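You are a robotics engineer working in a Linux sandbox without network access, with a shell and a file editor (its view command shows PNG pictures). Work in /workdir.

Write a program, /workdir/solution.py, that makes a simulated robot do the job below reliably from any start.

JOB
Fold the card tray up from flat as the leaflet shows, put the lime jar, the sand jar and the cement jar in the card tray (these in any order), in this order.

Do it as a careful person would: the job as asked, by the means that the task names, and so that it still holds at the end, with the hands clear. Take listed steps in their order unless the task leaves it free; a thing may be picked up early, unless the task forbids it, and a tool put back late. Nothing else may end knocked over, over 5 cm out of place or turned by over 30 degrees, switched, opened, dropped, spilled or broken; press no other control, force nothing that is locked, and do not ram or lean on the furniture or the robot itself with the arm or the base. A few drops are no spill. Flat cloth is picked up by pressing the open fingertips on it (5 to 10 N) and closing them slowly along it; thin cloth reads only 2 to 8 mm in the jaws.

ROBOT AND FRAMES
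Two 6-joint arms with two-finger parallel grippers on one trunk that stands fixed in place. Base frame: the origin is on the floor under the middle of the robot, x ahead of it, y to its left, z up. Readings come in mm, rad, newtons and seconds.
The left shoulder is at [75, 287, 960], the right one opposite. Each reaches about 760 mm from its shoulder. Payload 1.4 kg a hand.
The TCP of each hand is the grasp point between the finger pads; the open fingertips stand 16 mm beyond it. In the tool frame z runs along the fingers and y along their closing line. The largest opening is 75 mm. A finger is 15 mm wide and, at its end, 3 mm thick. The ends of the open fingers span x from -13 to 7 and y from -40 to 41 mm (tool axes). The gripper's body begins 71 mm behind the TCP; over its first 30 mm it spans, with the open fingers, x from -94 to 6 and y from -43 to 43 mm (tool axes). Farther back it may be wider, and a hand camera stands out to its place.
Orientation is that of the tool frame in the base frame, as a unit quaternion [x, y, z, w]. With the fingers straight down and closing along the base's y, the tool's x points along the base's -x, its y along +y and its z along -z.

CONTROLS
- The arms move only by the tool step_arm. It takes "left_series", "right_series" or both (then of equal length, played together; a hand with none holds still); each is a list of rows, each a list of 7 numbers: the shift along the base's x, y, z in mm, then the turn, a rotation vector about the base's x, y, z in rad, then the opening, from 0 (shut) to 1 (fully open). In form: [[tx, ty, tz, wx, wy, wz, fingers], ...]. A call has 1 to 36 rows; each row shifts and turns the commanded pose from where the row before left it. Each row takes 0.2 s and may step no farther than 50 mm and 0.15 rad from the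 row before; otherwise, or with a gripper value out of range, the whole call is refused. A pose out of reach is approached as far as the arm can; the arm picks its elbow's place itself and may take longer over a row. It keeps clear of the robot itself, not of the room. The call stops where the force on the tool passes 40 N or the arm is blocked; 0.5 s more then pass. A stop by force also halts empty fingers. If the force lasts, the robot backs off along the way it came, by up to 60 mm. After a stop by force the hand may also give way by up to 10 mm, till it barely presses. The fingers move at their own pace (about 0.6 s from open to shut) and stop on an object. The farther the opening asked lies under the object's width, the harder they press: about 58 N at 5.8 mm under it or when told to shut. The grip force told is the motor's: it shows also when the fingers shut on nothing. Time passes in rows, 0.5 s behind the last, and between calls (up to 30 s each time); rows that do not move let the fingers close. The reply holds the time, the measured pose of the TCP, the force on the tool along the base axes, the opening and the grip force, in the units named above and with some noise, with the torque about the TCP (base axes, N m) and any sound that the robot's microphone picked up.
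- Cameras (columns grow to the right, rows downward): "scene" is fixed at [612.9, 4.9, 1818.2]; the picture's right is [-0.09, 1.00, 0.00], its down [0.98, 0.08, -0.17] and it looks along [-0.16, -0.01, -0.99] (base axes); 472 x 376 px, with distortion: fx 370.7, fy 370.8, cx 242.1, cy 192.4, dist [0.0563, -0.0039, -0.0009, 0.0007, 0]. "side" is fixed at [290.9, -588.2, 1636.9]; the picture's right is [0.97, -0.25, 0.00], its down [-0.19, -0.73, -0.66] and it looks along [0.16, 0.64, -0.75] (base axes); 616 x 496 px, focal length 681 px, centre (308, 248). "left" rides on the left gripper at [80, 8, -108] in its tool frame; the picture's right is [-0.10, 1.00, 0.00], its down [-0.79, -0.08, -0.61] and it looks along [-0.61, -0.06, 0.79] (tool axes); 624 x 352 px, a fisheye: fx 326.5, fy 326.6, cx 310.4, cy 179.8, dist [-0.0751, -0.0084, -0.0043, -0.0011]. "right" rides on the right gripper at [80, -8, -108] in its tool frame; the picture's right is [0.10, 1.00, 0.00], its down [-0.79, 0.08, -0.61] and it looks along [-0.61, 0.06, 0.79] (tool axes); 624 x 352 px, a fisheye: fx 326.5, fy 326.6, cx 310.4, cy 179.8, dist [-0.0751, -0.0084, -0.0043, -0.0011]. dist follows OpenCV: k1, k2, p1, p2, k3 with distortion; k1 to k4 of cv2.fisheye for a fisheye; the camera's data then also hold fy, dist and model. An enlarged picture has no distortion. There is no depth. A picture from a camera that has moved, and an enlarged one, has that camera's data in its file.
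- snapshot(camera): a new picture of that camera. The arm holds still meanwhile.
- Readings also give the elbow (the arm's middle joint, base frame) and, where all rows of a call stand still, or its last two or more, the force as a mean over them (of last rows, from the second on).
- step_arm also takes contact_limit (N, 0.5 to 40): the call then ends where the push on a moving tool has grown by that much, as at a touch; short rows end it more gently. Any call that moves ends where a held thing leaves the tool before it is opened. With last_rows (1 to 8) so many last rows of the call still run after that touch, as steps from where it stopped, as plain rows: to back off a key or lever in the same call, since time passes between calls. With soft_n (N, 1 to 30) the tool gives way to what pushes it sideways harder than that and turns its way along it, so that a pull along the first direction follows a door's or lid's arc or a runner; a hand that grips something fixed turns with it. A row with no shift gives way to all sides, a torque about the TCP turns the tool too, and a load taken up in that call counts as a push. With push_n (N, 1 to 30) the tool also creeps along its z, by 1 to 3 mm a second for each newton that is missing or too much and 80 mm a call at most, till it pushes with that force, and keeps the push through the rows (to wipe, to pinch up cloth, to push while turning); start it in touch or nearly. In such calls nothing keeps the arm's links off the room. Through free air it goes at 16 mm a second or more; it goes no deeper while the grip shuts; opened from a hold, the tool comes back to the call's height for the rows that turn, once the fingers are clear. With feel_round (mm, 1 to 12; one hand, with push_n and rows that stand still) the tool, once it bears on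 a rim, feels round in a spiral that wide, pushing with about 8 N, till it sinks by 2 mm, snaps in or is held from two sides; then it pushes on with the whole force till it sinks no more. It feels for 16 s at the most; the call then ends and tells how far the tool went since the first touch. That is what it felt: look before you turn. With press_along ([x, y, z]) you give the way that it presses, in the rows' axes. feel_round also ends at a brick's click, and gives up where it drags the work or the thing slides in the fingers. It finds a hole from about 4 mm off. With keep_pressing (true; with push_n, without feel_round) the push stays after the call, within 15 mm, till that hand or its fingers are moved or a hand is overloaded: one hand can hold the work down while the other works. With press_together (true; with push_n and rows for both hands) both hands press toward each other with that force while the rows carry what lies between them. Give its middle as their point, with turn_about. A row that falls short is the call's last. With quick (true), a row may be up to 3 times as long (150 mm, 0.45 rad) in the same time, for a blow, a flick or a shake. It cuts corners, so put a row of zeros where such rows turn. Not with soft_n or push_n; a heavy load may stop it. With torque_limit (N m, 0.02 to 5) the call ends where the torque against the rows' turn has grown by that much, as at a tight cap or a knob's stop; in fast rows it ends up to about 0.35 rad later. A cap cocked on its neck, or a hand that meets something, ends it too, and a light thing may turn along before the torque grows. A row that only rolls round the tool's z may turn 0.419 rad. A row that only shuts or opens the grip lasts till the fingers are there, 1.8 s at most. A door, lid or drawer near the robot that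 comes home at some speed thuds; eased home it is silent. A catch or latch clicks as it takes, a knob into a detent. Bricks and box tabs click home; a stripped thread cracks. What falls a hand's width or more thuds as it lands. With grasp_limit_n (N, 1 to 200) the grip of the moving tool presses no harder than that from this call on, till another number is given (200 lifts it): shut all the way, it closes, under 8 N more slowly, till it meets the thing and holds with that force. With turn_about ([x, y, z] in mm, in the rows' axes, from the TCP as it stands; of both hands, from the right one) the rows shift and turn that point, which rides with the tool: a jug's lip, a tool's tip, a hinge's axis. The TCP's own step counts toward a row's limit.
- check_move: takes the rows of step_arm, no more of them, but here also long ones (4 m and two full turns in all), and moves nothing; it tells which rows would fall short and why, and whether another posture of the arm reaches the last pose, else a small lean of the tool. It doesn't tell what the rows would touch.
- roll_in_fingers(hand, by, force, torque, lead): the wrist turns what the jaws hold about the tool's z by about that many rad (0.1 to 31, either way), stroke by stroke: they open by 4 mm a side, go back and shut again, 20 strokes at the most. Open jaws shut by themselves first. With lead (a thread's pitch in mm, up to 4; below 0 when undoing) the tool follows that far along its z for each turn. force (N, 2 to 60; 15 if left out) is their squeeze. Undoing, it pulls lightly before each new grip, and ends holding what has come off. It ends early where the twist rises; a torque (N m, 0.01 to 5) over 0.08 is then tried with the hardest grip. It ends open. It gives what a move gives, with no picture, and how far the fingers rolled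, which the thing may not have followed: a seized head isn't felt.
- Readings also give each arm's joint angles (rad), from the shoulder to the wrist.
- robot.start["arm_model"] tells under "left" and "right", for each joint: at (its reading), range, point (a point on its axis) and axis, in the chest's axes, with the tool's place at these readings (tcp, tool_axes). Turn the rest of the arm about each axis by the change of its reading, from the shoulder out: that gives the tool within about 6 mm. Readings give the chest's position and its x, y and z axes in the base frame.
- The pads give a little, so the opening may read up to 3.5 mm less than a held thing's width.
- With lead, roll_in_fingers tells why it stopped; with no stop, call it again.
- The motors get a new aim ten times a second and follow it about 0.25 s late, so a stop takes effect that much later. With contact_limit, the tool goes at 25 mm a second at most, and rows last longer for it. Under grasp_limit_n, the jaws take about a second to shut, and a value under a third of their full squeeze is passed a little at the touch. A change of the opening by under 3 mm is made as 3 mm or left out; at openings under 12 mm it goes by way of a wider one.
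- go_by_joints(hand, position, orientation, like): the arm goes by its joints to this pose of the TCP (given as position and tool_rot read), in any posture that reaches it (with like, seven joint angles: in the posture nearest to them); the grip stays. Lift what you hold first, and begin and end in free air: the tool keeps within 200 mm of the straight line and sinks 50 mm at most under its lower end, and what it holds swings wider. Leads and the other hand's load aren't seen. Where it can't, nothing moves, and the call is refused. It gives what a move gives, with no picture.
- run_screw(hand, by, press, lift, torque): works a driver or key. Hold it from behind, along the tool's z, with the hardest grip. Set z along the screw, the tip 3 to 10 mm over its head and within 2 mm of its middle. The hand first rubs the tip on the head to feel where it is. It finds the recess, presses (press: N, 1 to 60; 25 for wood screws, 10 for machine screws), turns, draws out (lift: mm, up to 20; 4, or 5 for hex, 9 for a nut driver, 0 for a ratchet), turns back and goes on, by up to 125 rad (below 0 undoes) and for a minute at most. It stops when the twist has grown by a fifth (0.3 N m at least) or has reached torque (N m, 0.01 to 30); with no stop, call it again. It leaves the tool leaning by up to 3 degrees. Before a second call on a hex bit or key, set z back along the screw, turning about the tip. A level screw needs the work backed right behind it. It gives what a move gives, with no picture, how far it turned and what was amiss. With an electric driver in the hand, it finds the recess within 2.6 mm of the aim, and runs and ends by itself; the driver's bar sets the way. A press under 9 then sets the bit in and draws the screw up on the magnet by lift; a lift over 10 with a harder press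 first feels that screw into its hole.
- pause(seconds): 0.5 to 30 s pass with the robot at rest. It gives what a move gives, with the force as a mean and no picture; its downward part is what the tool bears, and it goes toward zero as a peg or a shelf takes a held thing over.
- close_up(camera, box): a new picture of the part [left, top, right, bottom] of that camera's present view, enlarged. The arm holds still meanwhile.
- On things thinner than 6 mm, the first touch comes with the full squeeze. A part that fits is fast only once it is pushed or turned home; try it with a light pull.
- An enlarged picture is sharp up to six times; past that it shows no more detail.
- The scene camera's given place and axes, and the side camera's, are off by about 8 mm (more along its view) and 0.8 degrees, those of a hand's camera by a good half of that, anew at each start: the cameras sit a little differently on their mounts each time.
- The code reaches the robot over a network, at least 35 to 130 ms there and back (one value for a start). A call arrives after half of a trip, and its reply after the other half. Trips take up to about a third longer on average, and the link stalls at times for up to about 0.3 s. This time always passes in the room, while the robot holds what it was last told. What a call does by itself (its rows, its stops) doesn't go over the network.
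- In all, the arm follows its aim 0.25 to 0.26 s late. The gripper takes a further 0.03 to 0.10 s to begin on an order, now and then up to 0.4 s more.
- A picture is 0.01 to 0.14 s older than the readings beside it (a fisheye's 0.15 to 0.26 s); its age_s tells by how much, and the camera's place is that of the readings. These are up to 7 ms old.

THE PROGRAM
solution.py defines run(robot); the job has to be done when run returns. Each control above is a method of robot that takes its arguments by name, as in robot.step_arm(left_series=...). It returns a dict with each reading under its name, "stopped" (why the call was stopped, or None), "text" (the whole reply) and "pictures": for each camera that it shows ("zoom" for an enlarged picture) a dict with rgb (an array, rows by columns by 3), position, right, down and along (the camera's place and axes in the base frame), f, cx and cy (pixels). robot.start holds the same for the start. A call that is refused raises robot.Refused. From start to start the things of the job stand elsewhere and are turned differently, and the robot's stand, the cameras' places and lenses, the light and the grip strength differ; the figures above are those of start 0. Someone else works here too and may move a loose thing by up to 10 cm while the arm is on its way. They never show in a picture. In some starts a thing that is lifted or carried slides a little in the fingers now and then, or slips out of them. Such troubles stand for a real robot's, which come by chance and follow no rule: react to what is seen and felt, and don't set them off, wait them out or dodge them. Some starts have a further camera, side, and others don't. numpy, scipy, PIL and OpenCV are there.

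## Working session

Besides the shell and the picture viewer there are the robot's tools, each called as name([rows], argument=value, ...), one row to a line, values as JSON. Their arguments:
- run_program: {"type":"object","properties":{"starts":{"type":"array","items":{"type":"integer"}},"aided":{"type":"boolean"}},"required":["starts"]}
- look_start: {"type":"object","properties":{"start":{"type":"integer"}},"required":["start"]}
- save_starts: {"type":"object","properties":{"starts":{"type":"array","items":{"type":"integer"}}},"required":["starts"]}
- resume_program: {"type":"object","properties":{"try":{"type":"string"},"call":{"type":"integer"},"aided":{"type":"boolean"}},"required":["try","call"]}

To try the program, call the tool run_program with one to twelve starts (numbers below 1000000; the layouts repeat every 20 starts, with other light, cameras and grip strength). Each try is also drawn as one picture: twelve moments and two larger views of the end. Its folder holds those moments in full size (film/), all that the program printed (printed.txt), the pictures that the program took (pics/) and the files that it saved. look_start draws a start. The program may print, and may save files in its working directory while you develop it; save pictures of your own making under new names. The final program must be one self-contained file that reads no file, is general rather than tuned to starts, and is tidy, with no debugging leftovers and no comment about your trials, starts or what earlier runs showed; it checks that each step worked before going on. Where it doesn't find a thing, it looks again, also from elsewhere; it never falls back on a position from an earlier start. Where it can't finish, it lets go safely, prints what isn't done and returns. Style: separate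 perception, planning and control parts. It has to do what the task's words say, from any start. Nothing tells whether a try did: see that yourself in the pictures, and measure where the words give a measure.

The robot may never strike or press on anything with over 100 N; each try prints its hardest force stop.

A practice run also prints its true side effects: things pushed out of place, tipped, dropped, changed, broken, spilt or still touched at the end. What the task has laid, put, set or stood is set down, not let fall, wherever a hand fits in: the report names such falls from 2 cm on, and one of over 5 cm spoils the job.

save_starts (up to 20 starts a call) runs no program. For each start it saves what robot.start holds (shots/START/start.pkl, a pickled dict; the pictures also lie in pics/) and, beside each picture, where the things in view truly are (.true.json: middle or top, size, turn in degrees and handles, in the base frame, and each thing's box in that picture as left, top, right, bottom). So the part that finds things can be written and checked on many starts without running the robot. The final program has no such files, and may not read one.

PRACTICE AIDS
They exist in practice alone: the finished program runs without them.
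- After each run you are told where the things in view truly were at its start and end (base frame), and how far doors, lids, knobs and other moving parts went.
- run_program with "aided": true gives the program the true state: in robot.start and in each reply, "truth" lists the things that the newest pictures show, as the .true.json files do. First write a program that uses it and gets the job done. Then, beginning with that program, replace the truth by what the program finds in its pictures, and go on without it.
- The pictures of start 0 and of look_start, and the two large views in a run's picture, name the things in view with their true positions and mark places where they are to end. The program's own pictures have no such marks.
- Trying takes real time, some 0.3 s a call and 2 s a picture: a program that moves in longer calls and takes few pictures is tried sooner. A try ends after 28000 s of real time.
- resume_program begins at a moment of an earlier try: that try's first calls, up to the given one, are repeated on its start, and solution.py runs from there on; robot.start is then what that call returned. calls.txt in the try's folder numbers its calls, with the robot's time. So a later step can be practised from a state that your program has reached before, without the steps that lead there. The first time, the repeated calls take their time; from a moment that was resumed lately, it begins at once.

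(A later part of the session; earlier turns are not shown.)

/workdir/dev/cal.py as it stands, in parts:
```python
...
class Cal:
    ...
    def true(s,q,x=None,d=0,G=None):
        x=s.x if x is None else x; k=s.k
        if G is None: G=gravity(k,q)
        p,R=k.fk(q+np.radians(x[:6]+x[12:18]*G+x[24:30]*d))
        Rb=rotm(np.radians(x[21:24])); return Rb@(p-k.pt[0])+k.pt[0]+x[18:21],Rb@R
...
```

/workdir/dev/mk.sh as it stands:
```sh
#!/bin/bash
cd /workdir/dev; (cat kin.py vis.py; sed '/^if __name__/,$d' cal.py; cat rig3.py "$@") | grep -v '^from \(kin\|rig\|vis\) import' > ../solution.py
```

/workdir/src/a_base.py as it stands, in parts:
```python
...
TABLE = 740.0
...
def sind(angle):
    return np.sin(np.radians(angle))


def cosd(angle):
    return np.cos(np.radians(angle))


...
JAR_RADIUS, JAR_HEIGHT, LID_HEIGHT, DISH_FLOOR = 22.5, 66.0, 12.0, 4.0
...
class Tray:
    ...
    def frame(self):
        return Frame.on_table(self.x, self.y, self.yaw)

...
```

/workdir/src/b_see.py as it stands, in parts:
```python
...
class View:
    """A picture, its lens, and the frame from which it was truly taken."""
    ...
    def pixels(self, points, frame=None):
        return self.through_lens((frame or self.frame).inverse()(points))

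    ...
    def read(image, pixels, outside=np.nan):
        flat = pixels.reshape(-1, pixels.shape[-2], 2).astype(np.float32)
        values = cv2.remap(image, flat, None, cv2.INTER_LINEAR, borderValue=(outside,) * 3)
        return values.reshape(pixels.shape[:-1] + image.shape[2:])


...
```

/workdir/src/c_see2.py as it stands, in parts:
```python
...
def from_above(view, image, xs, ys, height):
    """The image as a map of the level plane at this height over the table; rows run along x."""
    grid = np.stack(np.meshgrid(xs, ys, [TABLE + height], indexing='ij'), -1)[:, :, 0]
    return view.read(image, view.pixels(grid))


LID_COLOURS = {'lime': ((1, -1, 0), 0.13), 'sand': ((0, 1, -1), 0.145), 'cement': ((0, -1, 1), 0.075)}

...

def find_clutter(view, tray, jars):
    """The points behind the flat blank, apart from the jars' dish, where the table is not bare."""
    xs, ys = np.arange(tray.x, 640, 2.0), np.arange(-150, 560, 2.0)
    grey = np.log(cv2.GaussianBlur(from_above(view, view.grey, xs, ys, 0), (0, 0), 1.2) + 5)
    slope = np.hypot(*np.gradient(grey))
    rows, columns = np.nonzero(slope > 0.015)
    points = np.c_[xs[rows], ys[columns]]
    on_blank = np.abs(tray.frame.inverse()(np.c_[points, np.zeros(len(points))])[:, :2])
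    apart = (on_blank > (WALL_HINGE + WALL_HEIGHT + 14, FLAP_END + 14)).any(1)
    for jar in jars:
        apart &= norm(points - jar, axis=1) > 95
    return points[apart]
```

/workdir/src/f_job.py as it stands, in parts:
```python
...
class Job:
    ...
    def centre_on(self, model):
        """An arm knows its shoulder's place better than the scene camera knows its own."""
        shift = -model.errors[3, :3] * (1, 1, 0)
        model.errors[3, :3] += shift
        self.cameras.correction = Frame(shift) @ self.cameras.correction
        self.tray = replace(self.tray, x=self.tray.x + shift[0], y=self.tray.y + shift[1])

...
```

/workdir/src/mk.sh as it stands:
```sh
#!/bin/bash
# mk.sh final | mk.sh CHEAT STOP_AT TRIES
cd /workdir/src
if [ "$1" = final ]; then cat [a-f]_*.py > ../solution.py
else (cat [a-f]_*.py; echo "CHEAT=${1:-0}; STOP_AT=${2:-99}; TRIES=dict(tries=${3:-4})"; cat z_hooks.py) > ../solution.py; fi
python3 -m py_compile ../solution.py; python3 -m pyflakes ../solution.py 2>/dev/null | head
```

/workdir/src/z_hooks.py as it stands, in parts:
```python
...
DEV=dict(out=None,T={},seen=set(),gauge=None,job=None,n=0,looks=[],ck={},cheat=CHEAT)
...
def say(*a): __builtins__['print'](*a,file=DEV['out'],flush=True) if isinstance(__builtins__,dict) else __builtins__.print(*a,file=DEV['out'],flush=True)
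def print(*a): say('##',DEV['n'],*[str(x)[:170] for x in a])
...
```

```bash
cd /workdir; cat src/f_job.py src/z_hooks.py
```

```text
# ======================================================================================
# Control: the job
# ======================================================================================

WALL_ANGLES, EAR_ANGLES, FLAP_ANGLES = range(0, 100, 5), range(-20, 100, 8), range(0, 95, 8)
SLOTS = (56, 0, -56)


class Job:
    def __init__(self, robot):
        self.link = Link(robot)
        self.arms = {sv: Arm(self.link, sv) for sv in HAND_AT}
        self.left, self.right = self.arms[1], self.arms[-1]
        self.cameras = Cameras(self.link)
        self.tray = self.bench = None
        self.holder = self.held_frame = None
        self.closed_ends = set()

    def steps(self):
        return [('find the blank', self.find_blank),
                ('calibrate the left arm', self.calibrate, self.left),
                ('calibrate the right arm', self.calibrate, self.right),
                ('survey the table', self.survey),
                ('fold up the back wall', self.fold_wall, 1),
                ('fold up the front wall', self.fold_wall, -1),
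                ('make up the right end', self.make_end, -1),
                ('make up the left end', self.make_end, 1),
                ('put the jars in the tray', self.fill)]

    def attempt(self, title, step, *arguments, tries=4):
        for number in range(tries):
            try:
                if number:
                    self.start_afresh()
                step(*arguments)
                return True
            except Trouble as trouble:
                print(f'{title}: {trouble}')
                self.let_go()
        return False

    def let_go(self):
        """Frees both hands, the one that holds the tray last."""
        for arm in sorted(self.arms.values(), key=lambda arm: arm is self.holder):
            arm.withdraw()
        self.holder = None

    def start_afresh(self):
        self.park()
        if self.tray:
            self.look_from_overhead({name: range(-20, 100, 8) for name in self.tray.folds})

    def park(self):
        for arm in self.arms.values():
            if norm(arm.aim.tip - park_aim(arm.sv).tip) > 1:
                arm.park()

    # ---- looking

    def find_blank(self):
        """Finds the blank, and from its known outline how the scene camera truly sits."""
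        self.park()
        tray = search_place(self.cameras.overhead(), Tray(380, 150), span=240, swing=30)
        view = self.cameras.overhead(tray.x, tray.y, 290)
        given = view.frame
        tray, edges = fit_edges(view, tray, (20, 20, 5), (8, 8, 12, 0.8, 0.8, 0.8), reaches=(10, 5, 3, 3))
        if len(edges.points) < max(100, 0.6 * edges.looked_for):
            raise Trouble('the blank is not seen')
        self.tray, self.cameras.correction = tray, view.frame @ given.inverse()

    def look_from_overhead(self, creases):
        seen = find_tray(self.cameras.overhead(self.tray.x, self.tray.y, 350), self.tray, 160, creases)
        if seen is None:
            raise Trouble('the scene camera does not see the tray')
        self.tray = seen

    def look(self, arm, aim, creases):
        """Finds the tray with this hand's camera, and follows it if it has been moved."""
        for _ in range(3):
            arm.hover(self.tray.frame, [aim])
            last, seen = self.tray, find_tray(self.cameras.in_hand(arm), self.tray, 112, creases)
            if seen is None:
                raise Trouble(f'the {arm.name} camera does not see the tray')
            self.tray = seen
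            if norm(seen.frame.pos - last.frame.pos) < 20:
                return
        raise Trouble('the tray does not lie still')

    def calibrate(self, arm):
        """Finds the arm's errors from its camera's views of the flat blank."""
        tray, model, views, sightings = self.tray, arm.model, [], []
        for aim in calibration_aims(model, arm.sv, tray, arm.q):
            try:
                arm.hover(tray.frame, [aim], hold=2)
            except Trouble:
                continue
            view = self.cameras.in_hand(arm)
            views.append(view)
            view.frame = tray.frame @ search_place(view, tray, 64, 6).frame.inverse() @ view.frame
            _, edges = fit_edges(view, tray, (0, 0, 0), (20, 20, 20, 4, 4, 4), reaches=(20, 12, 6, 3, 3))
            if len(edges.points) >= max(50, 0.7 * edges.looked_for):
                sightings.append(Sighting(view, edges.only(slice(0, None, 3)), arm.joints, arm.heading))
                if len(sightings) in (2, 5):
                    fit_arm(model, tray, sightings)
        arm.park()
        self.look_from_overhead({})
        if len(sightings) < 6 or norm(self.tray.frame.pos - tray.frame.pos) > 2:
            model.errors = model.USUAL_ERRORS.copy()
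            raise Trouble('too few views of the blank lying still')
        fingertips = find_fingertips(views, model)
        misfits = fit_arm(model, tray, sightings, fingertips)
        if misfits.max() > 2.5:
            del sightings[misfits.argmax()]
            if fit_arm(model, tray, sightings, fingertips).max() > 3.5:
                raise Trouble('the views of the blank do not agree')
        if arm is self.left:
            self.centre_on(model)
        arm.forget_command()

    def centre_on(self, model):
        """An arm knows its shoulder's place better than the scene camera knows its own."""
        shift = -model.errors[3, :3] * (1, 1, 0)
        model.errors[3, :3] += shift
        self.cameras.correction = Frame(shift) @ self.cameras.correction
        self.tray = replace(self.tray, x=self.tray.x + shift[0], y=self.tray.y + shift[1])

    def find_jars(self):
        """Where the jars stand, by the scene camera; the arms are to be parked."""
        whole, jars = self.cameras.overhead(), {}
        for name in LID_COLOURS:
            place = find_jar(whole, name, (430, -30), 370)
            if place is not None:
                jars[name] = place
        return jars

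    def survey(self):
        self.park()
        self.look_from_overhead({})
        jars = self.find_jars()
        if len(jars) < len(LID_COLOURS):
            raise Trouble('not all the jars are seen')
        clutter = find_clutter(self.cameras.overhead(), self.tray, jars.values())
        self.bench = Bench(self.tray.x - WALL_HEIGHT, clutter, jars)

    # ---- holding and moving the tray

    def take_wall(self, arm, su, grip):
        """Comes down over a raised long wall and shuts on it."""
        frame, sag = self.tray.frame, su * 24 * cosd(self.tray.fold('wall', su)) * U
        closing = [grip.but(width=62 * share, force=NOTHING, moment=NOTHING).shifted(sag * share)
                   for share in np.linspace(1, 0, 7)]
        above = closing[0].shifted((75 - grip.tip[2]) * Z)
        arm.hover(frame, [above.shifted(35 * Z), above], grasp_limit_n=NO_GRIP_LIMIT)
        arm.move(frame, [closing[0].shifted(18 * Z)])
        arm.move(frame, closing, step=6, hold=3)
        self.holder, self.held_frame = arm, frame
        if not 1.2 < arm.width < 6:
            raise Trouble('the wall is not between the fingers')
        self.tray = self.tray.folded({('wall', su): 90.0})

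    def carry(self, x, y):
        """The holding hand slides the tray to (x, y) and squares it."""
        grip = self.holder.aim.placed(self.held_frame.inverse()).but(force=NOTHING, moment=NOTHING)
        self.holder.move(self.held_frame, [grip.shifted(Z)])
        self.tray = replace(self.tray, x=x, y=y, yaw=0.0)
        self.held_frame = self.tray.frame
        self.holder.move(self.held_frame, [grip.shifted(Z), grip], step=12, turn_step=0.04)

    def release(self):
        arm, self.holder = self.holder, None
        arm.move(BASE, [arm.aim.but(force=NOTHING, moment=NOTHING)])
        arm.set_jaws(50)
        arm.move(BASE, [arm.aim.shifted(100 * Z)])

    def slide_nearer(self, x):
        """Drags the flat blank toward the robot under both fingertips."""
        def aim(height, press=0.0):
            return Aim(np.array([-20, 0, CARD + height]), across(1, 0), 60.0, -press * Z)

        arm = self.left
        self.look(arm, aim(100), {})
        arm.hover(self.tray.frame, [aim(22), aim(14)])
        arm.move(self.tray.frame, [aim(4), aim(0, 8)], step=5)
        self.tray = replace(self.tray, x=x)
        arm.move(self.tray.frame, [aim(0, 8).but(force=-8 * Z - 2.4 * U), aim(0), aim(12)], step=6)

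    # ---- the long walls

    def fold_wall(self, su):
        arm, wall, height = self.left, ('wall', su), 24
        x, y = self.bench.spot(400, self.tray.y, jar_gap=305)
        if su > 0 and self.tray.x > x + 15 and self.tray.fold(*wall) < 5:
            self.slide_nearer(x)
        self.raise_wall(su)
        self.take_wall(arm, su, wall_grip(su, height))
        self.carry(x, y)
        for top in range(64 if su > 0 else 44, 30, -2):
            if arm.can_reach(self.held_frame, overfold_aims(su, height, top)):
                break
        arm.move(self.held_frame, overfold_aims(su, height, top), turn_step=0.05, hold=12)
        arm.move(self.held_frame, [wall_grip(su, height, top - 25, 3, 0.4), wall_grip(su, height, 0, 1)],
                 turn_step=0.08)
        self.release()
        self.tray = self.tray.folded({wall: 80.0, ('ear', su, 1): -5.0, ('ear', su, -1): -5.0})
        self.look(arm, look_aim(1), {wall: WALL_ANGLES})
        if self.tray.fold(*wall) < (78 if su > 0 else 62):
            raise Trouble('the wall springs back too far')

    def raise_wall(self, su):
        """Works a long wall up, a little more with each go, till it can be taken from above."""
        arm = self.left
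        for _ in range(12):
            self.look(arm, Pry(su, 0).hover(110), {('wall', su): WALL_ANGLES})
            frame, pry = self.tray.frame, Pry(su, self.tray.fold('wall', su))
            if pry.angle > 48:
                return
            arm.hover(frame, [pry.hover(22), pry.hover(14)], grasp_limit_n=NO_GRIP_LIMIT)
            try:
                arm.move(frame, pry.land(), step=5)
                if pry.angle > 28:
                    self.gather_wall(frame, pry)
                else:
                    self.pry_wall(frame, pry)
            except Trouble as trouble:
                print(f'raising a wall: {trouble}')
                arm.withdraw()
        raise Trouble('the wall does not come up')

    def pry_wall(self, frame, pry):
        arm = self.left
        arm.move(frame, pry.clamp(), hold=2, grasp_limit_n=16)
        if arm.grip_force > 5:
            arm.move(frame, pry.lift(), turn_step=0.04, hold=10, grasp_limit_n=15)
            arm.move(frame, pry.let_go()[:1], hold=1, grasp_limit_n=NO_GRIP_LIMIT)
            self.tray = self.tray.folded({('wall', pry.su): pry.angle + 13})
        arm.move(frame, pry.let_go()[1:], grasp_limit_n=NO_GRIP_LIMIT)
        pinned_at = frame.inverse()(arm.tool(arm.aim.offset))
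        arm.move(frame, [pry.aim(abs(pinned_at[0]), height=9)])

    def gather_wall(self, frame, pry):
        arm, su = self.left, pry.su
        arm.move(frame, pry.gather())
        arm.play([[0.0] * 7] * 3, grasp_limit_n=30)
        arm.aim = arm.aim.but(width=0.0)
        if not 1.2 < arm.width < 8:
            raise Trouble('the wall slipped from the fingers')
        arm.move(frame, [wall_grip(su, 2, -4, 6), wall_grip(su, 2, 26, 4, 0.6)], turn_step=0.06, hold=5,
                 grasp_limit_n=30)
        loose = wall_grip(su, 2, -8, 3)
        arm.move(frame, [loose], turn_step=0.08)
        loose = loose.but(width=56.0, force=NOTHING).shifted(su * 14 * U + 4 * Z)
        arm.move(frame, [loose], step=5, hold=1, grasp_limit_n=NO_GRIP_LIMIT)
        arm.move(frame, [loose.shifted(70 * Z)])
        self.tray = self.tray.folded({('wall', su): 60.0})

    # ---- the ends

    def hold_front_wall(self, sv):
        arm = self.arms[-sv]
        if self.holder is not arm:
            self.look(arm, look_aim(-sv), {})
            self.take_wall(arm, -1, hold_aim(sv))

    def make_end(self, sv):
        worker = self.arms[sv]
        x, y = self.bench.spot(350, 130, 332) if sv < 0 else self.bench.spot(390, 60, 200)
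        if norm((self.tray.x - x, self.tray.y - y)) > 20:
            self.hold_front_wall(-1)
            self.carry(x, y)
        if self.holder is worker:
            self.release()
            worker.park()
        self.hold_front_wall(sv)
        slack = 0 if self.closed_ends else -6
        self.holder.move(self.held_frame, [hold_aim(sv, slack)])
        self.tray = self.tray.folded({('wall', -1): 90.0 + slack})
        self.look(worker, look_aim(sv), {('ear', su, sv): EAR_ANGLES for su in (1, -1)})
        if self.tray.fold('outer', sv) < 25:
            for su in (1, -1):
                self.fold_ear(su, sv)
            self.raise_flap(sv, slack)
        self.holder.move(self.held_frame, [hold_aim(sv).but(moment=0.1 * V * bool(slack))])
        if not self.closed_ends:
            self.stroke(worker, *upright_aims(sv), step=6, hold=3)
        self.tray = self.tray.folded({('wall', 1): 87.0, ('wall', -1): 90.0})
        self.roll_flap(sv)
        self.closed_ends.add(sv)
        worker.park()

    def stroke(self, arm, above, work, retreat, **options):
        """One pass of the working hand; the card hardly holds it back unless something jams."""
        arm.hover(self.tray.frame, above)
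        arm.move(self.tray.frame, work, **options)
        lag = arm.lag
        arm.move(self.tray.frame, retreat, step=18)
        return lag

    def fold_ear(self, su, sv):
        worker, ear = self.arms[sv], ('ear', su, sv)
        for _ in range(3):
            if self.tray.fold(*ear) > 62:
                return
            self.stroke(worker, *ear_aims(su, sv, self.tray.fold('wall', su)), step=8, hold=8)
            self.tray = self.tray.folded({ear: 78.0})
            self.look(worker, look_aim(sv), {ear: EAR_ANGLES})
        if self.tray.fold(*ear) <= 62:
            raise Trouble('an ear does not stay in')

    def raise_flap(self, sv, slack):
        """The holding hand lifts the tray, so that the other one gets a finger under the flap."""
        worker, frame, loose = self.arms[sv], self.tray.frame, hold_aim(sv, slack, press=0)
        above, under = scoop_aims(sv)
        self.holder.move(self.held_frame, [loose, loose.shifted(34 * Z)], step=6)
        worker.hover(frame, above)
        worker.move(frame, under, step=4, hold=1)
        self.holder.move(self.held_frame, [loose, hold_aim(sv, slack)], step=6)
        arc, retreat = raise_aims(sv)
        worker.move(frame, arc[:3], step=3)
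        worker.move(frame, arc[3:], step=5, hold=5)
        worker.move(frame, retreat, step=15)
        self.tray = self.tray.folded({('outer', sv): 45.0, ('top', sv): 18.0, ('inner', sv): 1.0,
                                      ('ear', 1, sv): 83.0, ('ear', -1, sv): 83.0})
        self.look(worker, look_aim(sv).shifted(25 * Z), {('outer', sv): FLAP_ANGLES})
        if self.tray.fold('outer', sv) < 25:
            raise Trouble('the end flap did not come up')

    def roll_flap(self, sv):
        """Rolls the inner wall down, pinches the end flat and presses its top till the tabs click."""
        worker, frame, clicks = self.arms[sv], self.tray.frame, self.link.clicks
        above, roll = roll_aims(sv)
        worker.hover(frame, above)
        worker.move(frame, roll, step=6)
        worker.move(frame, [along(sv, 0, 105.5, 15, 0, 0.0)], hold=3)
        thickness, middle = worker.width, abs(frame.inverse()(worker.tool((-1, 0, 16)))[1])
        worker.move(frame, [along(sv, 0, middle, 15, 0, 36.0)], hold=1)
        worker.move(frame, [along(sv, 0, middle, 85, 0, 36.0)])
        if not 5 < thickness < 12:
            raise Trouble('the inner wall did not come down')
        for inward in (2, 4, 0):
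            if self.link.clicks > clicks:
                break
            top = along(sv, 0, middle - inward, 63, 0, 0.0)
            worker.hover(frame, [top.shifted(22 * Z), top.shifted(12 * Z)], hold=2)
            worker.move(frame, [top, top.but(force=-6 * Z)], step=4, hold=3)
            worker.move(frame, [top.shifted(22 * Z)])
        if self.link.clicks == clicks:
            raise Trouble('the tabs did not click')
        self.tray = self.tray.folded({('outer', sv): 90.0, ('top', sv): 81.0, ('inner', sv): 99.0,
                                      ('ear', 1, sv): 90.0, ('ear', -1, sv): 90.0})

    # ---- the jars

    def fill(self):
        if self.holder:
            self.release()
        for _ in range(len(LID_COLOURS) + 1):
            self.park()
            self.look_from_overhead({})
            jars = self.find_jars()
            if len(jars) < len(LID_COLOURS):
                raise Trouble('not all the jars are seen standing')
            local = {name: self.tray.frame.inverse()((*place, TABLE))[:2] for name, place in jars.items()}
            outside = [name for name in jars if (np.abs(local[name]) > (50, 85)).any()]
            if not outside:
                return
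            slot = next(v for v in SLOTS if all(norm(at - (0, v)) > 48 for at in local.values()))
            name = min(outside, key=lambda name: norm(local[name]))
            self.move_jar(name, jars, slot)
        raise Trouble('a jar is not in the tray')

    def move_jar(self, name, jars, slot):
        arm, table, place = self.right, Frame.on_table(0, 0), jars[name]
        others = [at for other, at in jars.items() if other != name]
        for _ in range(3):
            roll, tilt = jar_grasp(arm.model, arm.q, place, others, self.tray, slot)
            arm.hover(table, [jar_aim(place, DISH_FLOOR, roll, tilt, 70, 68.0)], grasp_limit_n=NO_GRIP_LIMIT)
            last, place = place, find_jar(self.cameras.in_hand(arm), name, place, 140)
            if place is None:
                raise Trouble(f'the hand does not see the {name} jar')
            if norm(place - last) < 15:
                break
        grasp = jar_aim(place, DISH_FLOOR, roll, tilt)
        arm.move(table, [jar_aim(place, DISH_FLOOR, roll, tilt, back, 68.0) for back in (45, 0)], step=10)
        arm.move(table, [grasp.but(width=width) for width in (58, 50, 40, 0)], hold=2)
        if abs(arm.width - 2 * JAR_RADIUS) > 6:
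            raise Trouble(f'the {name} jar is not between the fingers')
        put = jar_aim((0, slot), CARD, 90, tilt)
        arm.move(table, [grasp.shifted(85 * Z)], step=15)
        arm.hover(self.tray.frame, [put.shifted(85 * Z)], step=25)
        arm.move(self.tray.frame, [put.shifted(15 * Z)], step=15)
        arm.move(self.tray.frame, [put.shifted(-2 * Z)], step=4, hold=1)
        arm.set_jaws(64)
        arm.move(self.tray.frame, [put.but(width=64.0).shifted(70 * Z)], step=20)


def run(robot):
    job = Job(robot)
    steps = job.steps()
    for number, step in enumerate(steps):
        if not job.attempt(*step):
            print('Not done:', '; '.join(title for title, *_ in steps[number:]))
            return
    print('The tray is folded and holds the three jars.')


# ---------------- development hooks
import pickle, glob, traceback, sys, time
DEV=dict(out=None,T={},seen=set(),gauge=None,job=None,n=0,looks=[],ck={},cheat=CHEAT)
SHORT={('wall',-1):('F','front wall'),('wall',1):('B','back wall')}
for _sv,_s in((-1,'right'),(1,'left')):
    for _su,_t in((-1,'front'),(1,'back')): SHORT['ear',_su,_sv]=(_s[0]+_t[0]+'e',f'{_s} {_t} ear')
    for _k,_t in(('outer','outer wall'),('top','wall top'),('inner','inner wall')): SHORT[_k,_sv]=(_s[0]+_k[0],f'{_s} {_t}')
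def say(*a): __builtins__['print'](*a,file=DEV['out'],flush=True) if isinstance(__builtins__,dict) else __builtins__.print(*a,file=DEV['out'],flush=True)
def print(*a): say('##',DEV['n'],*[str(x)[:170] for x in a])
def true_folds(): return {k:DEV['T']['card tray '+n]['now'] for k,(s,n) in SHORT.items() if 'card tray '+n in DEV['T']}
def true_tray():
    t=DEV['T'].get('card tray')
    if not t: return None
    f=Frame.on_table(*t['centre'][:2],t['yaw']+90)
    if DEV['gauge']: f=DEV['gauge']@f
    return Tray(f.pos[0],f.pos[1],np.degrees(np.arctan2(f.rot[1,0],f.rot[0,0])),true_folds())
def fstr(f,mark=False): return ' '.join(f"{SHORT[k][0]}={f[k]:.0f}{'?' if mark and 'card tray '+SHORT[k][1] not in DEV['seen'] else ''}" for k in SHORT if abs(f.get(k,0))>=2.5)
I=lambda x: str(np.round(x).astype(int).tolist()).replace(' ','')
_call=Link.call
def call(self,control,**k):
    r=_call(self,control,**k); DEV['n']+=1
    for t in r.get('truth',[]): DEV['T'][t['name']]=t
    DEV['seen']={t['name'] for t in r.get('truth',[])}
    for l in r['text'].split('\n'):
        if l.startswith('heard') or 'out of reach' in l: say('  !',DEV['n'],l[:200])
    if r['stopped']: say('  ! STOP',DEV['n'],r['stopped'][:110])
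    if r.get('pictures'): DEV['pic']=list(r['pictures'].values())[-1]
    return r
Link.call=call
_play=Arm.play
def play(self,rows,**k):
    try: _play(self,rows,**k)
    finally:
        f=sys._getframe(1)
        while f.f_code.co_name in('move','hover','set_jaws','stroke','park'): f=f.f_back
        j=DEV['job']; fr=j.tray.frame if j.tray else BASE; inv=fr.inverse(); a=self.aim.placed(inv); m=inv(self.tool(self.aim.offset)); t=true_tray()
        if f.f_code.co_name not in('calibrate','look','withdraw'):
            say(' .',DEV['n'],f.f_code.co_name,self.name[0],I(m),'d'+I(m-a.tip),'F'+I(-inv.rot@self.link.readings[self.name+'_ft_force']),f'w{self.width:.1f}/{self.grip_force:.0f}',
                *(['| tray',I([*inv(t.frame.pos)[:2],t.yaw-j.tray.yaw,DEV['T']['card tray']['tilt']]),fstr(t.folds,True)] if t and j.tray else []))
Arm.play=play
_find=find_tray
def find_tray(view,tray,span,creases):
    t=true_tray(); f0=view.frame; r=_find(view,tray,span,creases)
    DEV['looks'].append(dict(n=DEV['n'],pic=DEV['pic'],frame=(f0.pos,f0.rot),prior=vars(tray),span=span,creases=creases,true=vars(t) if t else None,seen=DEV['seen'],got=vars(r) if r else None))
    say('L',DEV['n'],'None' if r is None else f"{I([r.x,r.y,r.yaw])} {fstr(r.folds)}",*([] if not t else ['| err',np.round([r.x-t.x,r.y-t.y,r.yaw-t.yaw],1) if r else I([t.x,t.y,t.yaw]),fstr(t.folds,True)]))
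    if DEV['cheat'] and t:
        r=r if r and np.hypot(r.x-t.x,r.y-t.y)<6 else t
        return r.folded({k:v for k,v in t.folds.items() if 'card tray '+SHORT[k][1] in DEV['seen']})
    return r
_fit=fit_arm
def fit_arm(model,tray,s,tips=None):
    r=_fit(model,tray,s,tips)
    if tips is not None: say('cal',len(s),np.round(r,1),'tips',len(tips[0]),'zero',np.round(model.errors[0],1),'mount',np.round(model.errors[1],1),'sh',np.round(model.errors[3],1))
    return r
_jar=find_jar
def find_jar(view,name,near,span):
    r=_jar(view,name,near,span); t=DEV['T'].get(name+' jar')
    if span<300 or r is None: say('J',DEV['n'],name,r if r is None else I(r),'' if not t or r is None or not DEV['gauge'] else np.round(r-DEV['gauge'](t['centre'])[:2],1))
    return r
def run(robot):
    DEV['out']=open('out.txt','w'); np.set_printoptions(linewidth=200,suppress=True); first=0
    key=lambda r: np.r_[r['t'],r['left_position'],r['right_position']]
    if robot.start['t']>0:
        best=min(((np.abs(k-key(robot.start)).max(),b) for f in glob.glob('/workdir/runs/*/ck.pkl') for k,b in pickle.load(open(f,'rb')).values()),key=lambda x:x[0])
        say('resumed',best[0]); job,first,dev=unpack(best[1],robot); DEV.update(dev)
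    else: job=Job(robot)
    DEV['job']=job
    for t in robot.start.get('truth',[]): DEV['T'][t['name']]=t
    try:
        for i,step in enumerate(job.steps()):
            if i<first: continue
            say('==',DEV['n'],step[0],'t',job.link.readings['t'])
            if i>=4: DEV['ck'][i]=(key(job.link.readings),pack(job,i))
            if i>=STOP_AT: break
            ok=job.attempt(*step,**TRIES)
            if i in(0,1) and 'card tray' in DEV['T']:
                DEV['gauge']=None; DEV['gauge']=job.tray.frame@true_tray().frame.inverse(); say('gauge',np.round(job.tray.frame.pos-DEV['T']['card tray']['centre'],1))
            if i==3 and ok: say('spots',*[I(job.bench.spot(*a)) for a in((400,job.tray.y,305),(350,130,332),(390,60,200))],{k:I(v) for k,v in job.bench.jars.items()})
            if not ok: say('FAILED',step[0]); break
        else: say('DONE',DEV['n'],job.link.readings['t'])
    except Exception: say('CRASH',traceback.format_exc()[-900:])
    pickle.dump(DEV['looks'],open('looks.pkl','wb')); pickle.dump(DEV['ck'],open('ck.pkl','wb'))
def pack(job,i):
    import io
    class P(pickle.Pickler):
        def persistent_id(s,o): return 'robot' if o is job.link.robot else ('cls',o.__name__) if isinstance(o,type) and globals().get(o.__name__) is o and o.__module__==Job.__module__ else None
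    b=io.BytesIO(); P(b).dump((job,i,{k:DEV[k] for k in('T','gauge','n')})); return b.getvalue()
def unpack(b,robot):
    import io
    class Q(pickle.Unpickler):
        def persistent_load(s,p): return robot if p=='robot' else globals()[p[1]]
    return Q(io.BytesIO(b)).load()
```

```bash
cd /workdir; cat dev/t15.py; cat dev/t16.py; cat dev/mont.py; ls runs/058_start8 runs/058_start8/pics | head -70; cat runs/058_start8/out.txt | cut -c1-220; ls shots/8 shots/8/pics
```

```text
import sys,pickle,json,glob,time; sys.path.insert(0,'/workdir')
exec(open('/workdir/src/a_base.py').read()+open('/workdir/src/b_see.py').read())
ims=[]
for i in range(20):
    st=pickle.load(open(f'/workdir/shots/{i}/start.pkl','rb')); t0=time.time()
    T={t['name']:t for f in glob.glob(f'/workdir/shots/{i}/pics/*.true.json') for t in json.load(open(f))['things']}['card tray']
    v=View(st['pictures']['scene']); t=search_place(v,Tray(380,150),220,24); t1=time.time()
    t,e=fit_edges(v,t,[20,20,5],[8,8,12,.8,.8,.8],reaches=(5,3,2))
    print(i,np.round([t.x-T['centre'][0],t.y-T['centre'][1],t.yaw-T['yaw']-90],1),len(e.points),e.looked_for,'%.2f'%np.std(e.misfit(v,t)),'%.1f %.1f'%(t1-t0,time.time()-t1))
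import pickle,json,glob,cv2,numpy as np
rows=[]
for i in range(20):
    for cam in('scene','right'):
        f=f'/workdir/shots/{i}/pics/000_{cam}'
        try: T=json.load(open(f+'.true.json'))['things']
        except Exception: continue
        im=cv2.imread(f+'.png'); hsv=cv2.cvtColor(im,cv2.COLOR_BGR2HSV); o=''
        for t in T:
            if 'box' in t and (t['name'].endswith(' jar') or t['name']=='card tray'):
                l,tp,r,b=t['box']; h=hsv[tp:b,l:r].reshape(-1,3)
                if len(h)<100: continue
                k=h[h[:,1]>=np.percentile(h[:,1],80)]; o+=f" {t['name'][:4]} {np.median((k[:,0].astype(int)*2+30)%360-30):.0f},{np.median(k[:,1]):.0f},{np.median(k[:,2]):.0f}"
        if cam=='scene' and i%2==0 or cam=='right' and 'lime' in o: print(i,cam,o,'| table',np.median(hsv.reshape(-1,3),0))
print([t for t in T if 'jar' in t['name']][:2])
import sys,cv2,numpy as np
def mont(files,out,cols=3,scale=1.0):
    ims=[cv2.imread(f) for f in files]
    H=max(i.shape[0] for i in ims);W=max(i.shape[1] for i in ims)
    ims=[cv2.copyMakeBorder(i,0,H-i.shape[0],0,W-i.shape[1],0) for i in ims]
    for f,i in zip(files,ims): cv2.putText(i,f.split('/')[-1][:-4],(5,20),0,0.6,(0,0,255),2)
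    while len(ims)%cols: ims.append(np.zeros_like(ims[0]))
    m=np.vstack([np.hstack(ims[r:r+cols]) for r in range(0,len(ims),cols)])
    if scale!=1: m=cv2.resize(m,None,fx=scale,fy=scale,interpolation=cv2.INTER_AREA if scale<1 else cv2.INTER_CUBIC)
    cv2.imwrite(out,m)
if __name__=='__main__':
    mont(sys.argv[3:],'/workdir/pics/m.png',int(sys.argv[1]),float(sys.argv[2]))
runs/058_start8:
calls.txt
ck.pkl
film
film.png
looks.pkl
out.txt
pics
printed.txt
solution.py

runs/058_start8/pics:
000_left.json
000_left.png
000_right.json
000_right.png
000_scene.json
000_scene.png
000_side.json
000_side.png
003_scene.json
003_scene.png
004_zoom.json
004_zoom.png
006_left.json
006_left.png
009_left.json
009_left.png
011_left.json
011_left.png
014_left.json
014_left.png
016_left.json
016_left.png
019_left.json
019_left.png
021_left.json
021_left.png
023_left.json
023_left.png
026_left.json
026_left.png
028_left.json
028_left.png
031_left.json
031_left.png
033_left.json
033_left.png
036_zoom.json
036_zoom.png
038_right.json
038_right.png
041_right.json
041_right.png
043_right.json
043_right.png
046_right.json
046_right.png
048_right.json
048_right.png
050_right.json
050_right.png
053_right.json
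053_right.png
055_right.json
055_right.png
057_right.json
057_right.png
060_right.json
060_right.png
== 0 find the blank t 0.0
 . 1 find_blank l [272,471,984] d[2,1,-1] F[1,2,1] w75.0/0
 . 2 find_blank r [269,-421,984] d[-1,-1,-1] F[2,-1,2] w75.0/0
gauge [-0.7 -4.8 -1. ]
== 4 calibrate the left arm t 5.0
L 30 [363,175,0]  | err [-1.5  0.1 -0. ] 
cal 12 [0.4 0.6 0.5 0.7 0.5 0.8 0.5 0.3 0.5 0.4 0.9 0.8] tips 2 zero [ 0.3 -0.5  0.8  2.1  1.4  2.4] mount [ 7.2 -5.7 -9.  -0.2 -0.8  0.1] sh [16.2 -2.5  1.6 -0.2 -0.6 -0.1]
gauge [-18.4  -2.2  -1. ]
== 30 calibrate the right arm t 42.0
L 52 [347,178,0]  | err [ 0.4 -0.2  0. ] 
cal 10 [0.4 0.5 0.4 0.5 0.3 0.4 0.5 0.4 0.4 0.4] tips 2 zero [-0.4  0.4 -1.1 -0.3 -1.7 -1.7] mount [-5.4  0.6  1.9 -0.5 -0.2  0.3] sh [-18.6  -4.1   0.6  -0.2  -0.9  -0.1]
== 52 survey the table t 71.6
 . 53 survey l [-77,295,246] d[-1,2,1] F[1,1,1] w75.0/0 | tray [0,0,0,0] 
 . 54 survey r [-80,-599,244] d[0,-2,-1] F[2,-1,2] w75.0/0 | tray [0,0,0,0] 
L 55 [347,178,0]  | err [ 0.5 -0.2  0. ] 
J 56 sand None 
## 56 survey the table: not all the jars are seen
FAILED survey the table
shots/8:
pics
start.pkl

shots/8/pics:
000_left.json
000_left.png
000_left.true.json
000_right.json
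000_right.png
000_right.true.json
000_scene.json
000_scene.png
000_scene.true.json
000_side.json
000_side.png
000_side.true.json
```

```bash
cd /workdir; cat > dev/t17.py <<'E'
import sys,pickle,json,glob,time
exec(''.join(open('/workdir/src/'+f).read() for f in('a_base.py','b_see.py','c_see2.py')))
ims=[]
for i in range(20):
    st=pickle.load(open(f'/workdir/shots/{i}/start.pkl','rb'))
    T={t['name']:t for f in glob.glob(f'/workdir/shots/{i}/pics/*.true.json') for t in json.load(open(f))['things']}
    v=View(st['pictures']['scene']); c=T['jar tray']['centre'] if 'jar tray' in T else (400,-150)
    xs,ys=np.arange(c[0]-150,c[0]+150.),np.arange(c[1]-100,c[1]+100.)
    ims.append(np.nan_to_num(from_above(v,v.rgb,xs,ys,64))[...,::-1].astype(np.uint8))
cv2.imwrite('pics/m.png',np.vstack([np.hstack(ims[k:k+7]+[ims[0]*0]*(7-len(ims[k:k+7]))) for k in(0,7,14)]))
print([t for n,t in T.items() if 'jar' in n])
E
python3 dev/t17.py
```

```text
[{'name': 'lime jar', 'centre': [556.0, -170.0, 777.0], 'size': [45.0, 45.0, 66.0], 'yaw': 99.0, 'tilt': 0, 'foot_top_z': [744.0, 810.0], 'box': [130, 200, 166, 247]}, {'name': 'sand jar', 'centre': [475.0, -184.0, 777.0], 'size': [45.0, 45.0, 66.0], 'yaw': 99.0, 'tilt': 0, 'foot_top_z': [744.0, 810.0], 'box': [105, 164, 142, 212]}, {'name': 'cement jar', 'centre': [394.0, -197.0, 777.0], 'size': [45.0, 45.0, 66.0], 'yaw': 99.0, 'tilt': 0, 'foot_top_z': [744.0, 810.0], 'box': [78, 124, 119, 172]}]
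```

View /workdir/pics/m.png

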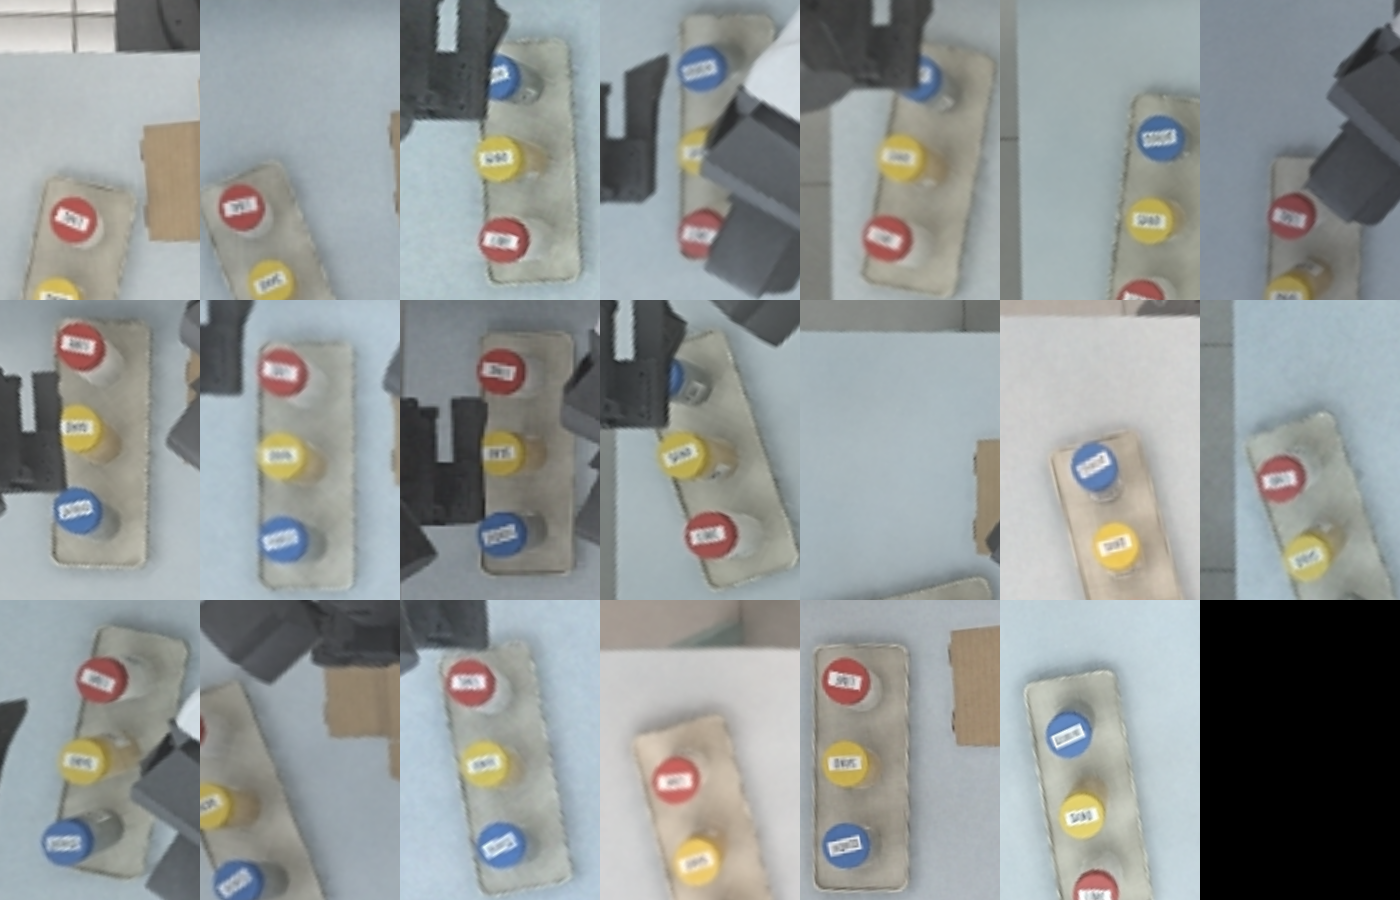

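```bash
cd /workdir; python3 - <<'E'
s=open('src/c_see2.py').read()
a=s.index("LID_COLOURS = "); b=s.index("def find_clutter")
s=s[:a]+'''LID_TINTS = {'lime': (1, -1, 0), 'sand': (0, 1, -1), 'cement': (-0.5, -0.5, 1)}


def find_jar(view, name, near, span):
    """Where the jar with this lid stands upright within span mm of near, or None."""
    tint = np.log(view.rgb + 8) @ np.float32(LID_TINTS[name])
    level = DISH_FLOOR + JAR_HEIGHT - LID_HEIGHT / 2
    xs, ys = (np.arange(middle - span, middle + span, 2.0) for middle in near)
    radius = np.hypot(*np.mgrid[-32:33:2, -32:33:2])
    disc, ring = (12 < radius) & (radius < 21), (26 < radius) & (radius < 32)
    match = cv2.filter2D(np.nan_to_num(from_above(view, tint, xs, ys, level)), -1,
                         disc / disc.sum() - ring / ring.sum())
    row, column = np.unravel_index(match.argmax(), match.shape)
    if match.max() < 0.15:
        return None
    centre, offsets = np.array([xs[row], ys[column], TABLE + level]), np.arange(-8, 8.1, 0.5)
    rays = np.array([(cosd(angle), sind(angle), 0) for angle in range(0, 360, 8)])
    for _ in range(2):
        sight = view.frame.pos - centre
        rim = JAR_RADIUS + np.abs(rays @ sight) / sight[2] * LID_HEIGHT / 2
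        values = view.read(tint, view.pixels(centre + rays[:, None] * (rim[:, None] + offsets)[..., None]))
        drops = np.nan_to_num(values[:, :-6] - values[:, 6:])
        clear = drops.max(1) > 0.1
        if clear.mean() < 0.6:
            return None
        found, terms = offsets[3:-3][drops.argmax(1)][clear], (rays + Z)[clear]
        fit = least_squares(lambda change: terms @ change - found, np.zeros(3), loss='cauchy')
        centre[:2] += fit.x[:2]
    is_round = (np.abs(fit.fun) < 2).sum() > 0.6 * len(rays) and abs(fit.x[2]) < 3.5
    return centre[:2] if is_round else None


'''+s[b:]
open('src/c_see2.py','w').write(s)
s=open('src/f_job.py').read().replace('LID_COLOURS','LID_TINTS'); open('src/f_job.py','w').write(s)
E
cat > dev/t18.py <<'E'
import sys,pickle,json,glob,time
src=''.join(open('/workdir/src/'+f).read() for f in('a_base.py','b_see.py','c_see2.py'))
src=src.replace("    is_round =","    global DBG; DBG=(match.max(),clear.mean(),(np.abs(fit.fun)<2).sum()/len(rays),fit.x[2])\n    is_round =")
exec(src)
for i in range(20):
    st=pickle.load(open(f'/workdir/shots/{i}/start.pkl','rb'))
    T={t['name']:t for f in glob.glob(f'/workdir/shots/{i}/pics/*.true.json') for t in json.load(open(f))['things']}
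    for cam in('scene','right'):
      v=View(st['pictures'][cam]); o=''
      for n in LID_TINTS:
        DBG=(0,0,0,0); c=T[n+' jar']['centre'][:2]
        p=find_jar(v,n,(430,-30),370) if cam=='scene' else find_jar(v,n,c,140)
        o+=f" | {n[:2]} {'----' if p is None else np.round(p-c).astype(int)} %.2f %.2f %.2f %.1f"%DBG
      if cam=='scene' or '[' in o: print(i,cam[0],o)
E
python3 dev/t18.py
```

```text
0 s  | li [ -7 -10] 0.44 1.00 1.00 -0.8 | sa [-7 -9] 0.38 1.00 0.93 -0.4 | ce [ -6 -10] 0.41 1.00 1.00 -0.6
0 r  | li [-10  -1] 0.38 0.91 0.89 -2.5 | sa ---- 0.00 0.00 0.00 0.0 | ce ---- 0.00 0.00 0.00 0.0
1 s  | li [29 -5] 0.43 1.00 1.00 -0.9 | sa [29 -4] 0.38 1.00 0.93 0.0 | ce [28 -5] 0.42 1.00 1.00 -0.8
1 r  | li [ 7 10] 0.37 1.00 0.89 -1.5 | sa [4 4] 0.33 0.84 0.64 -1.8 | ce [2 1] 0.27 0.84 0.67 -3.2
2 s  | li [8 0] 0.45 1.00 1.00 -0.8 | sa [ 8 -1] 0.39 1.00 0.96 -0.9 | ce ---- 0.31 0.64 0.60 -0.6
2 r  | li [-24  -2] 0.40 1.00 1.00 -2.1 | sa [-18  -5] 0.34 1.00 1.00 -1.0 | ce [-15  -8] 0.43 1.00 1.00 -0.5
3 s  | li [1 0] 0.29 0.73 0.71 -0.9 | sa ---- 0.00 0.00 0.00 0.0 | ce [1 3] 0.35 0.96 0.96 -1.0
3 r  | li [ 7 11] 0.30 1.00 1.00 -0.5 | sa [ 4 10] 0.29 1.00 1.00 -0.1 | ce [2 9] 0.47 1.00 1.00 -0.6
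4 s  | li [8 3] 0.42 1.00 1.00 -1.3 | sa [7 1] 0.37 0.98 0.96 -0.4 | ce [8 1] 0.26 0.62 0.62 -0.9
4 r  | li ---- 0.00 0.00 0.00 0.0 | sa [-2 -9] 0.29 1.00 0.98 -0.5 | ce [-1 -9] 0.43 1.00 1.00 -0.4
5 s  | li [ 15 -12] 0.42 1.00 1.00 -0.7 | sa [ 14 -13] 0.38 1.00 0.96 -0.2 | ce [ 13 -16] 0.42 1.00 1.00 -0.5
5 r  | li ---- 0.30 0.89 0.71 -5.8 | sa [ -8 -19] 0.40 1.00 1.00 -1.8 | ce [-10 -25] 0.40 1.00 1.00 -1.6
6 s  | li [-20  21] 0.40 1.00 1.00 -1.4 | sa [-22  21] 0.31 1.00 0.98 -1.0 | ce [-24  21] 0.31 0.96 0.93 -1.5
7 s  | li [-22 -22] 0.46 1.00 1.00 -0.9 | sa [-21 -21] 0.39 0.89 0.78 -0.9 | ce [-22 -21] 0.41 1.00 0.98 -0.7
7 r  | li ---- 0.00 0.00 0.00 0.0 | sa [ 1 13] 0.44 1.00 1.00 0.6 | ce [4 8] 0.31 1.00 1.00 0.6
8 s  | li [  4 -18] 0.37 1.00 0.98 -0.6 | sa [  6 -18] 0.31 1.00 0.84 -0.1 | ce [  7 -18] 0.34 0.96 0.93 -0.3
8 r  | li [-2 -7] 0.48 1.00 1.00 -0.7 | sa [-1 -7] 0.30 1.00 1.00 -0.2 | ce [-1 -8] 0.24 1.00 1.00 -0.7
9 s  | li [4 3] 0.48 1.00 1.00 -0.9 | sa [3 2] 0.39 0.91 0.82 -1.1 | ce [2 0] 0.38 1.00 0.98 -0.9
9 r  | li [-1 15] 0.41 0.67 0.67 -0.3 | sa [-1 11] 0.39 1.00 1.00 -0.4 | ce [0 6] 0.29 1.00 1.00 -0.5
10 s  | li [  7 -16] 0.43 1.00 1.00 -0.3 | sa [  5 -17] 0.36 1.00 0.96 -0.2 | ce ---- 0.00 0.00 0.00 0.0
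10 r  | li [-6  5] 0.34 1.00 1.00 -1.3 | sa [-4  6] 0.34 1.00 0.98 -0.5 | ce [-4  8] 0.42 1.00 1.00 -0.4
11 s  | li [-7 10] 0.41 1.00 1.00 -0.8 | sa [-7 10] 0.31 1.00 0.98 -0.5 | ce [-9 10] 0.34 1.00 0.98 -0.9
12 s  | li [-4 11] 0.44 1.00 1.00 -0.9 | sa [-3 12] 0.40 1.00 0.98 0.0 | ce [-4 12] 0.39 1.00 1.00 -0.5
12 r  | li [ 11 -26] 0.37 0.93 0.84 -3.4 | sa [ 13 -19] 0.32 0.96 0.93 -2.6 | ce [ 14 -12] 0.32 1.00 0.98 -1.9
13 s  | li [ 3 -2] 0.38 1.00 0.98 -1.0 | sa [ 2 -1] 0.28 1.00 0.89 -0.1 | ce [1 0] 0.30 0.87 0.87 -0.7
13 r  | li [ 13 -19] 0.42 1.00 0.98 -2.4 | sa [ 12 -21] 0.32 0.93 0.80 -3.0 | ce ---- 0.00 0.00 0.00 0.0
14 s  | li [ 11 -15] 0.42 1.00 1.00 -0.9 | sa [ 10 -16] 0.33 1.00 0.98 -0.7 | ce [ 10 -17] 0.31 0.96 0.96 -0.8
14 r  | li [5 0] 0.53 1.00 1.00 -0.4 | sa [6 1] 0.34 1.00 1.00 -0.1 | ce [6 2] 0.24 1.00 1.00 -0.3
15 s  | li [-7 -1] 0.40 1.00 1.00 -0.9 | sa [-5  0] 0.32 0.98 0.93 -0.3 | ce [-5  0] 0.34 0.93 0.93 -1.0
15 r  | li [ 3 -7] 0.39 1.00 1.00 -0.5 | sa [ 2 -3] 0.29 1.00 1.00 -0.1 | ce [-1  0] 0.25 1.00 1.00 -0.9
16 s  | li [ 14 -14] 0.41 1.00 0.98 -0.5 | sa [ 14 -14] 0.33 1.00 0.96 -0.1 | ce [ 14 -14] 0.38 1.00 1.00 -0.5
16 r  | li [-10  -3] 0.35 1.00 1.00 0.0 | sa [-11  -6] 0.22 1.00 1.00 -0.2 | ce [-15  -8] 0.19 1.00 1.00 -1.4
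17 s  | li [17 11] 0.36 1.00 1.00 -0.6 | sa [16 13] 0.28 0.87 0.84 -0.2 | ce [19 13] 0.32 0.91 0.91 -0.5
17 r  | li [21 14] 0.32 1.00 0.96 0.3 | sa ---- 0.00 0.00 0.00 0.0 | ce ---- 0.00 0.00 0.00 0.0
18 s  | li [ 0 -3] 0.50 1.00 1.00 -0.7 | sa [ 0 -4] 0.43 1.00 1.00 -0.3 | ce [ 0 -5] 0.45 1.00 1.00 -0.5
18 r  | li [-23 -14] 0.44 0.91 0.91 -2.8 | sa [-26 -15] 0.42 0.93 0.91 -3.3 | ce ---- 0.00 0.00 0.00 0.0
19 s  | li [-12  15] 0.39 1.00 1.00 -0.9 | sa [-11  16] 0.35 1.00 1.00 -0.7 | ce [-10  15] 0.41 1.00 1.00 -0.8
19 r  | li ---- 0.38 0.73 0.53 -4.1 | sa [ 40 -14] 0.32 0.96 0.84 -1.8 | ce [ 36 -10] 0.26 0.98 0.96 -1.1
```

```bash
cd /workdir; python3 - <<'E'
s=open('src/c_see2.py').read().replace("'cement': (-0.5, -0.5, 1)","'cement': (-1, 0, 1)"); open('src/c_see2.py','w').write(s)
s=open('src/f_job.py').read()
s=s.replace("""        if arm is self.left:
            self.centre_on(model)
""","")
a=s.index("    def centre_on"); b=s.index("    def find_jars")
s=s[:a]+s[b:]
open('src/f_job.py','w').write(s)
s=open('src/z_hooks.py').read()
s=s.replace("""    if tips is not None: say('cal'""","""    if tips is not None:
        pickle.dump(dict(model={k:(v.pos,v.rot) if isinstance(v,Frame) else v for k,v in vars(model).items()},tray=vars(tray),true=DEV['T'].get('card tray'),tips=tips,lens=[getattr(s[0].view,k) for k in('model','dist','focal','centre')],
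            s=[(vars(x.edges),x.q,x.heading) for x in s]),open('cal_%s.pkl'%('l' if model.points[0,1]>0 else 'r'),'wb'))
    if tips is not None: say('cal'""")
open('src/z_hooks.py','w').write(s)
E
python3 dev/t18.py | grep ' r ' | cut -d'|' -f4 | tr '\n' ';' | cut -c1-700; bash src/mk.sh 1 4 1
```

```text
 ce ---- 0.00 0.00 0.00 0.0; ce [2 1] 0.34 0.96 0.76 -3.2; ce [-15  -8] 0.54 1.00 1.00 -0.6; ce [2 9] 0.59 1.00 1.00 -0.7; ce [-1 -9] 0.54 1.00 1.00 -0.6; ce [-10 -25] 0.52 1.00 1.00 -1.7; ce [4 8] 0.38 1.00 1.00 0.6; ce [-1 -8] 0.29 1.00 1.00 -0.7; ce [0 6] 0.36 1.00 1.00 -0.5; ce [-4  8] 0.52 1.00 1.00 -0.5; ce [ 14 -12] 0.41 1.00 1.00 -1.9; ce ---- 0.00 0.00 0.00 0.0; ce [6 2] 0.30 1.00 1.00 -0.4; ce [-1  0] 0.31 1.00 1.00 -1.0; ce [-15  -8] 0.24 1.00 1.00 -1.4; ce ---- 0.30 0.60 0.44 -4.3; ce ---- 0.28 0.89 0.87 -3.6; ce [ 37 -10] 0.33 1.00 1.00 -1.0;
```

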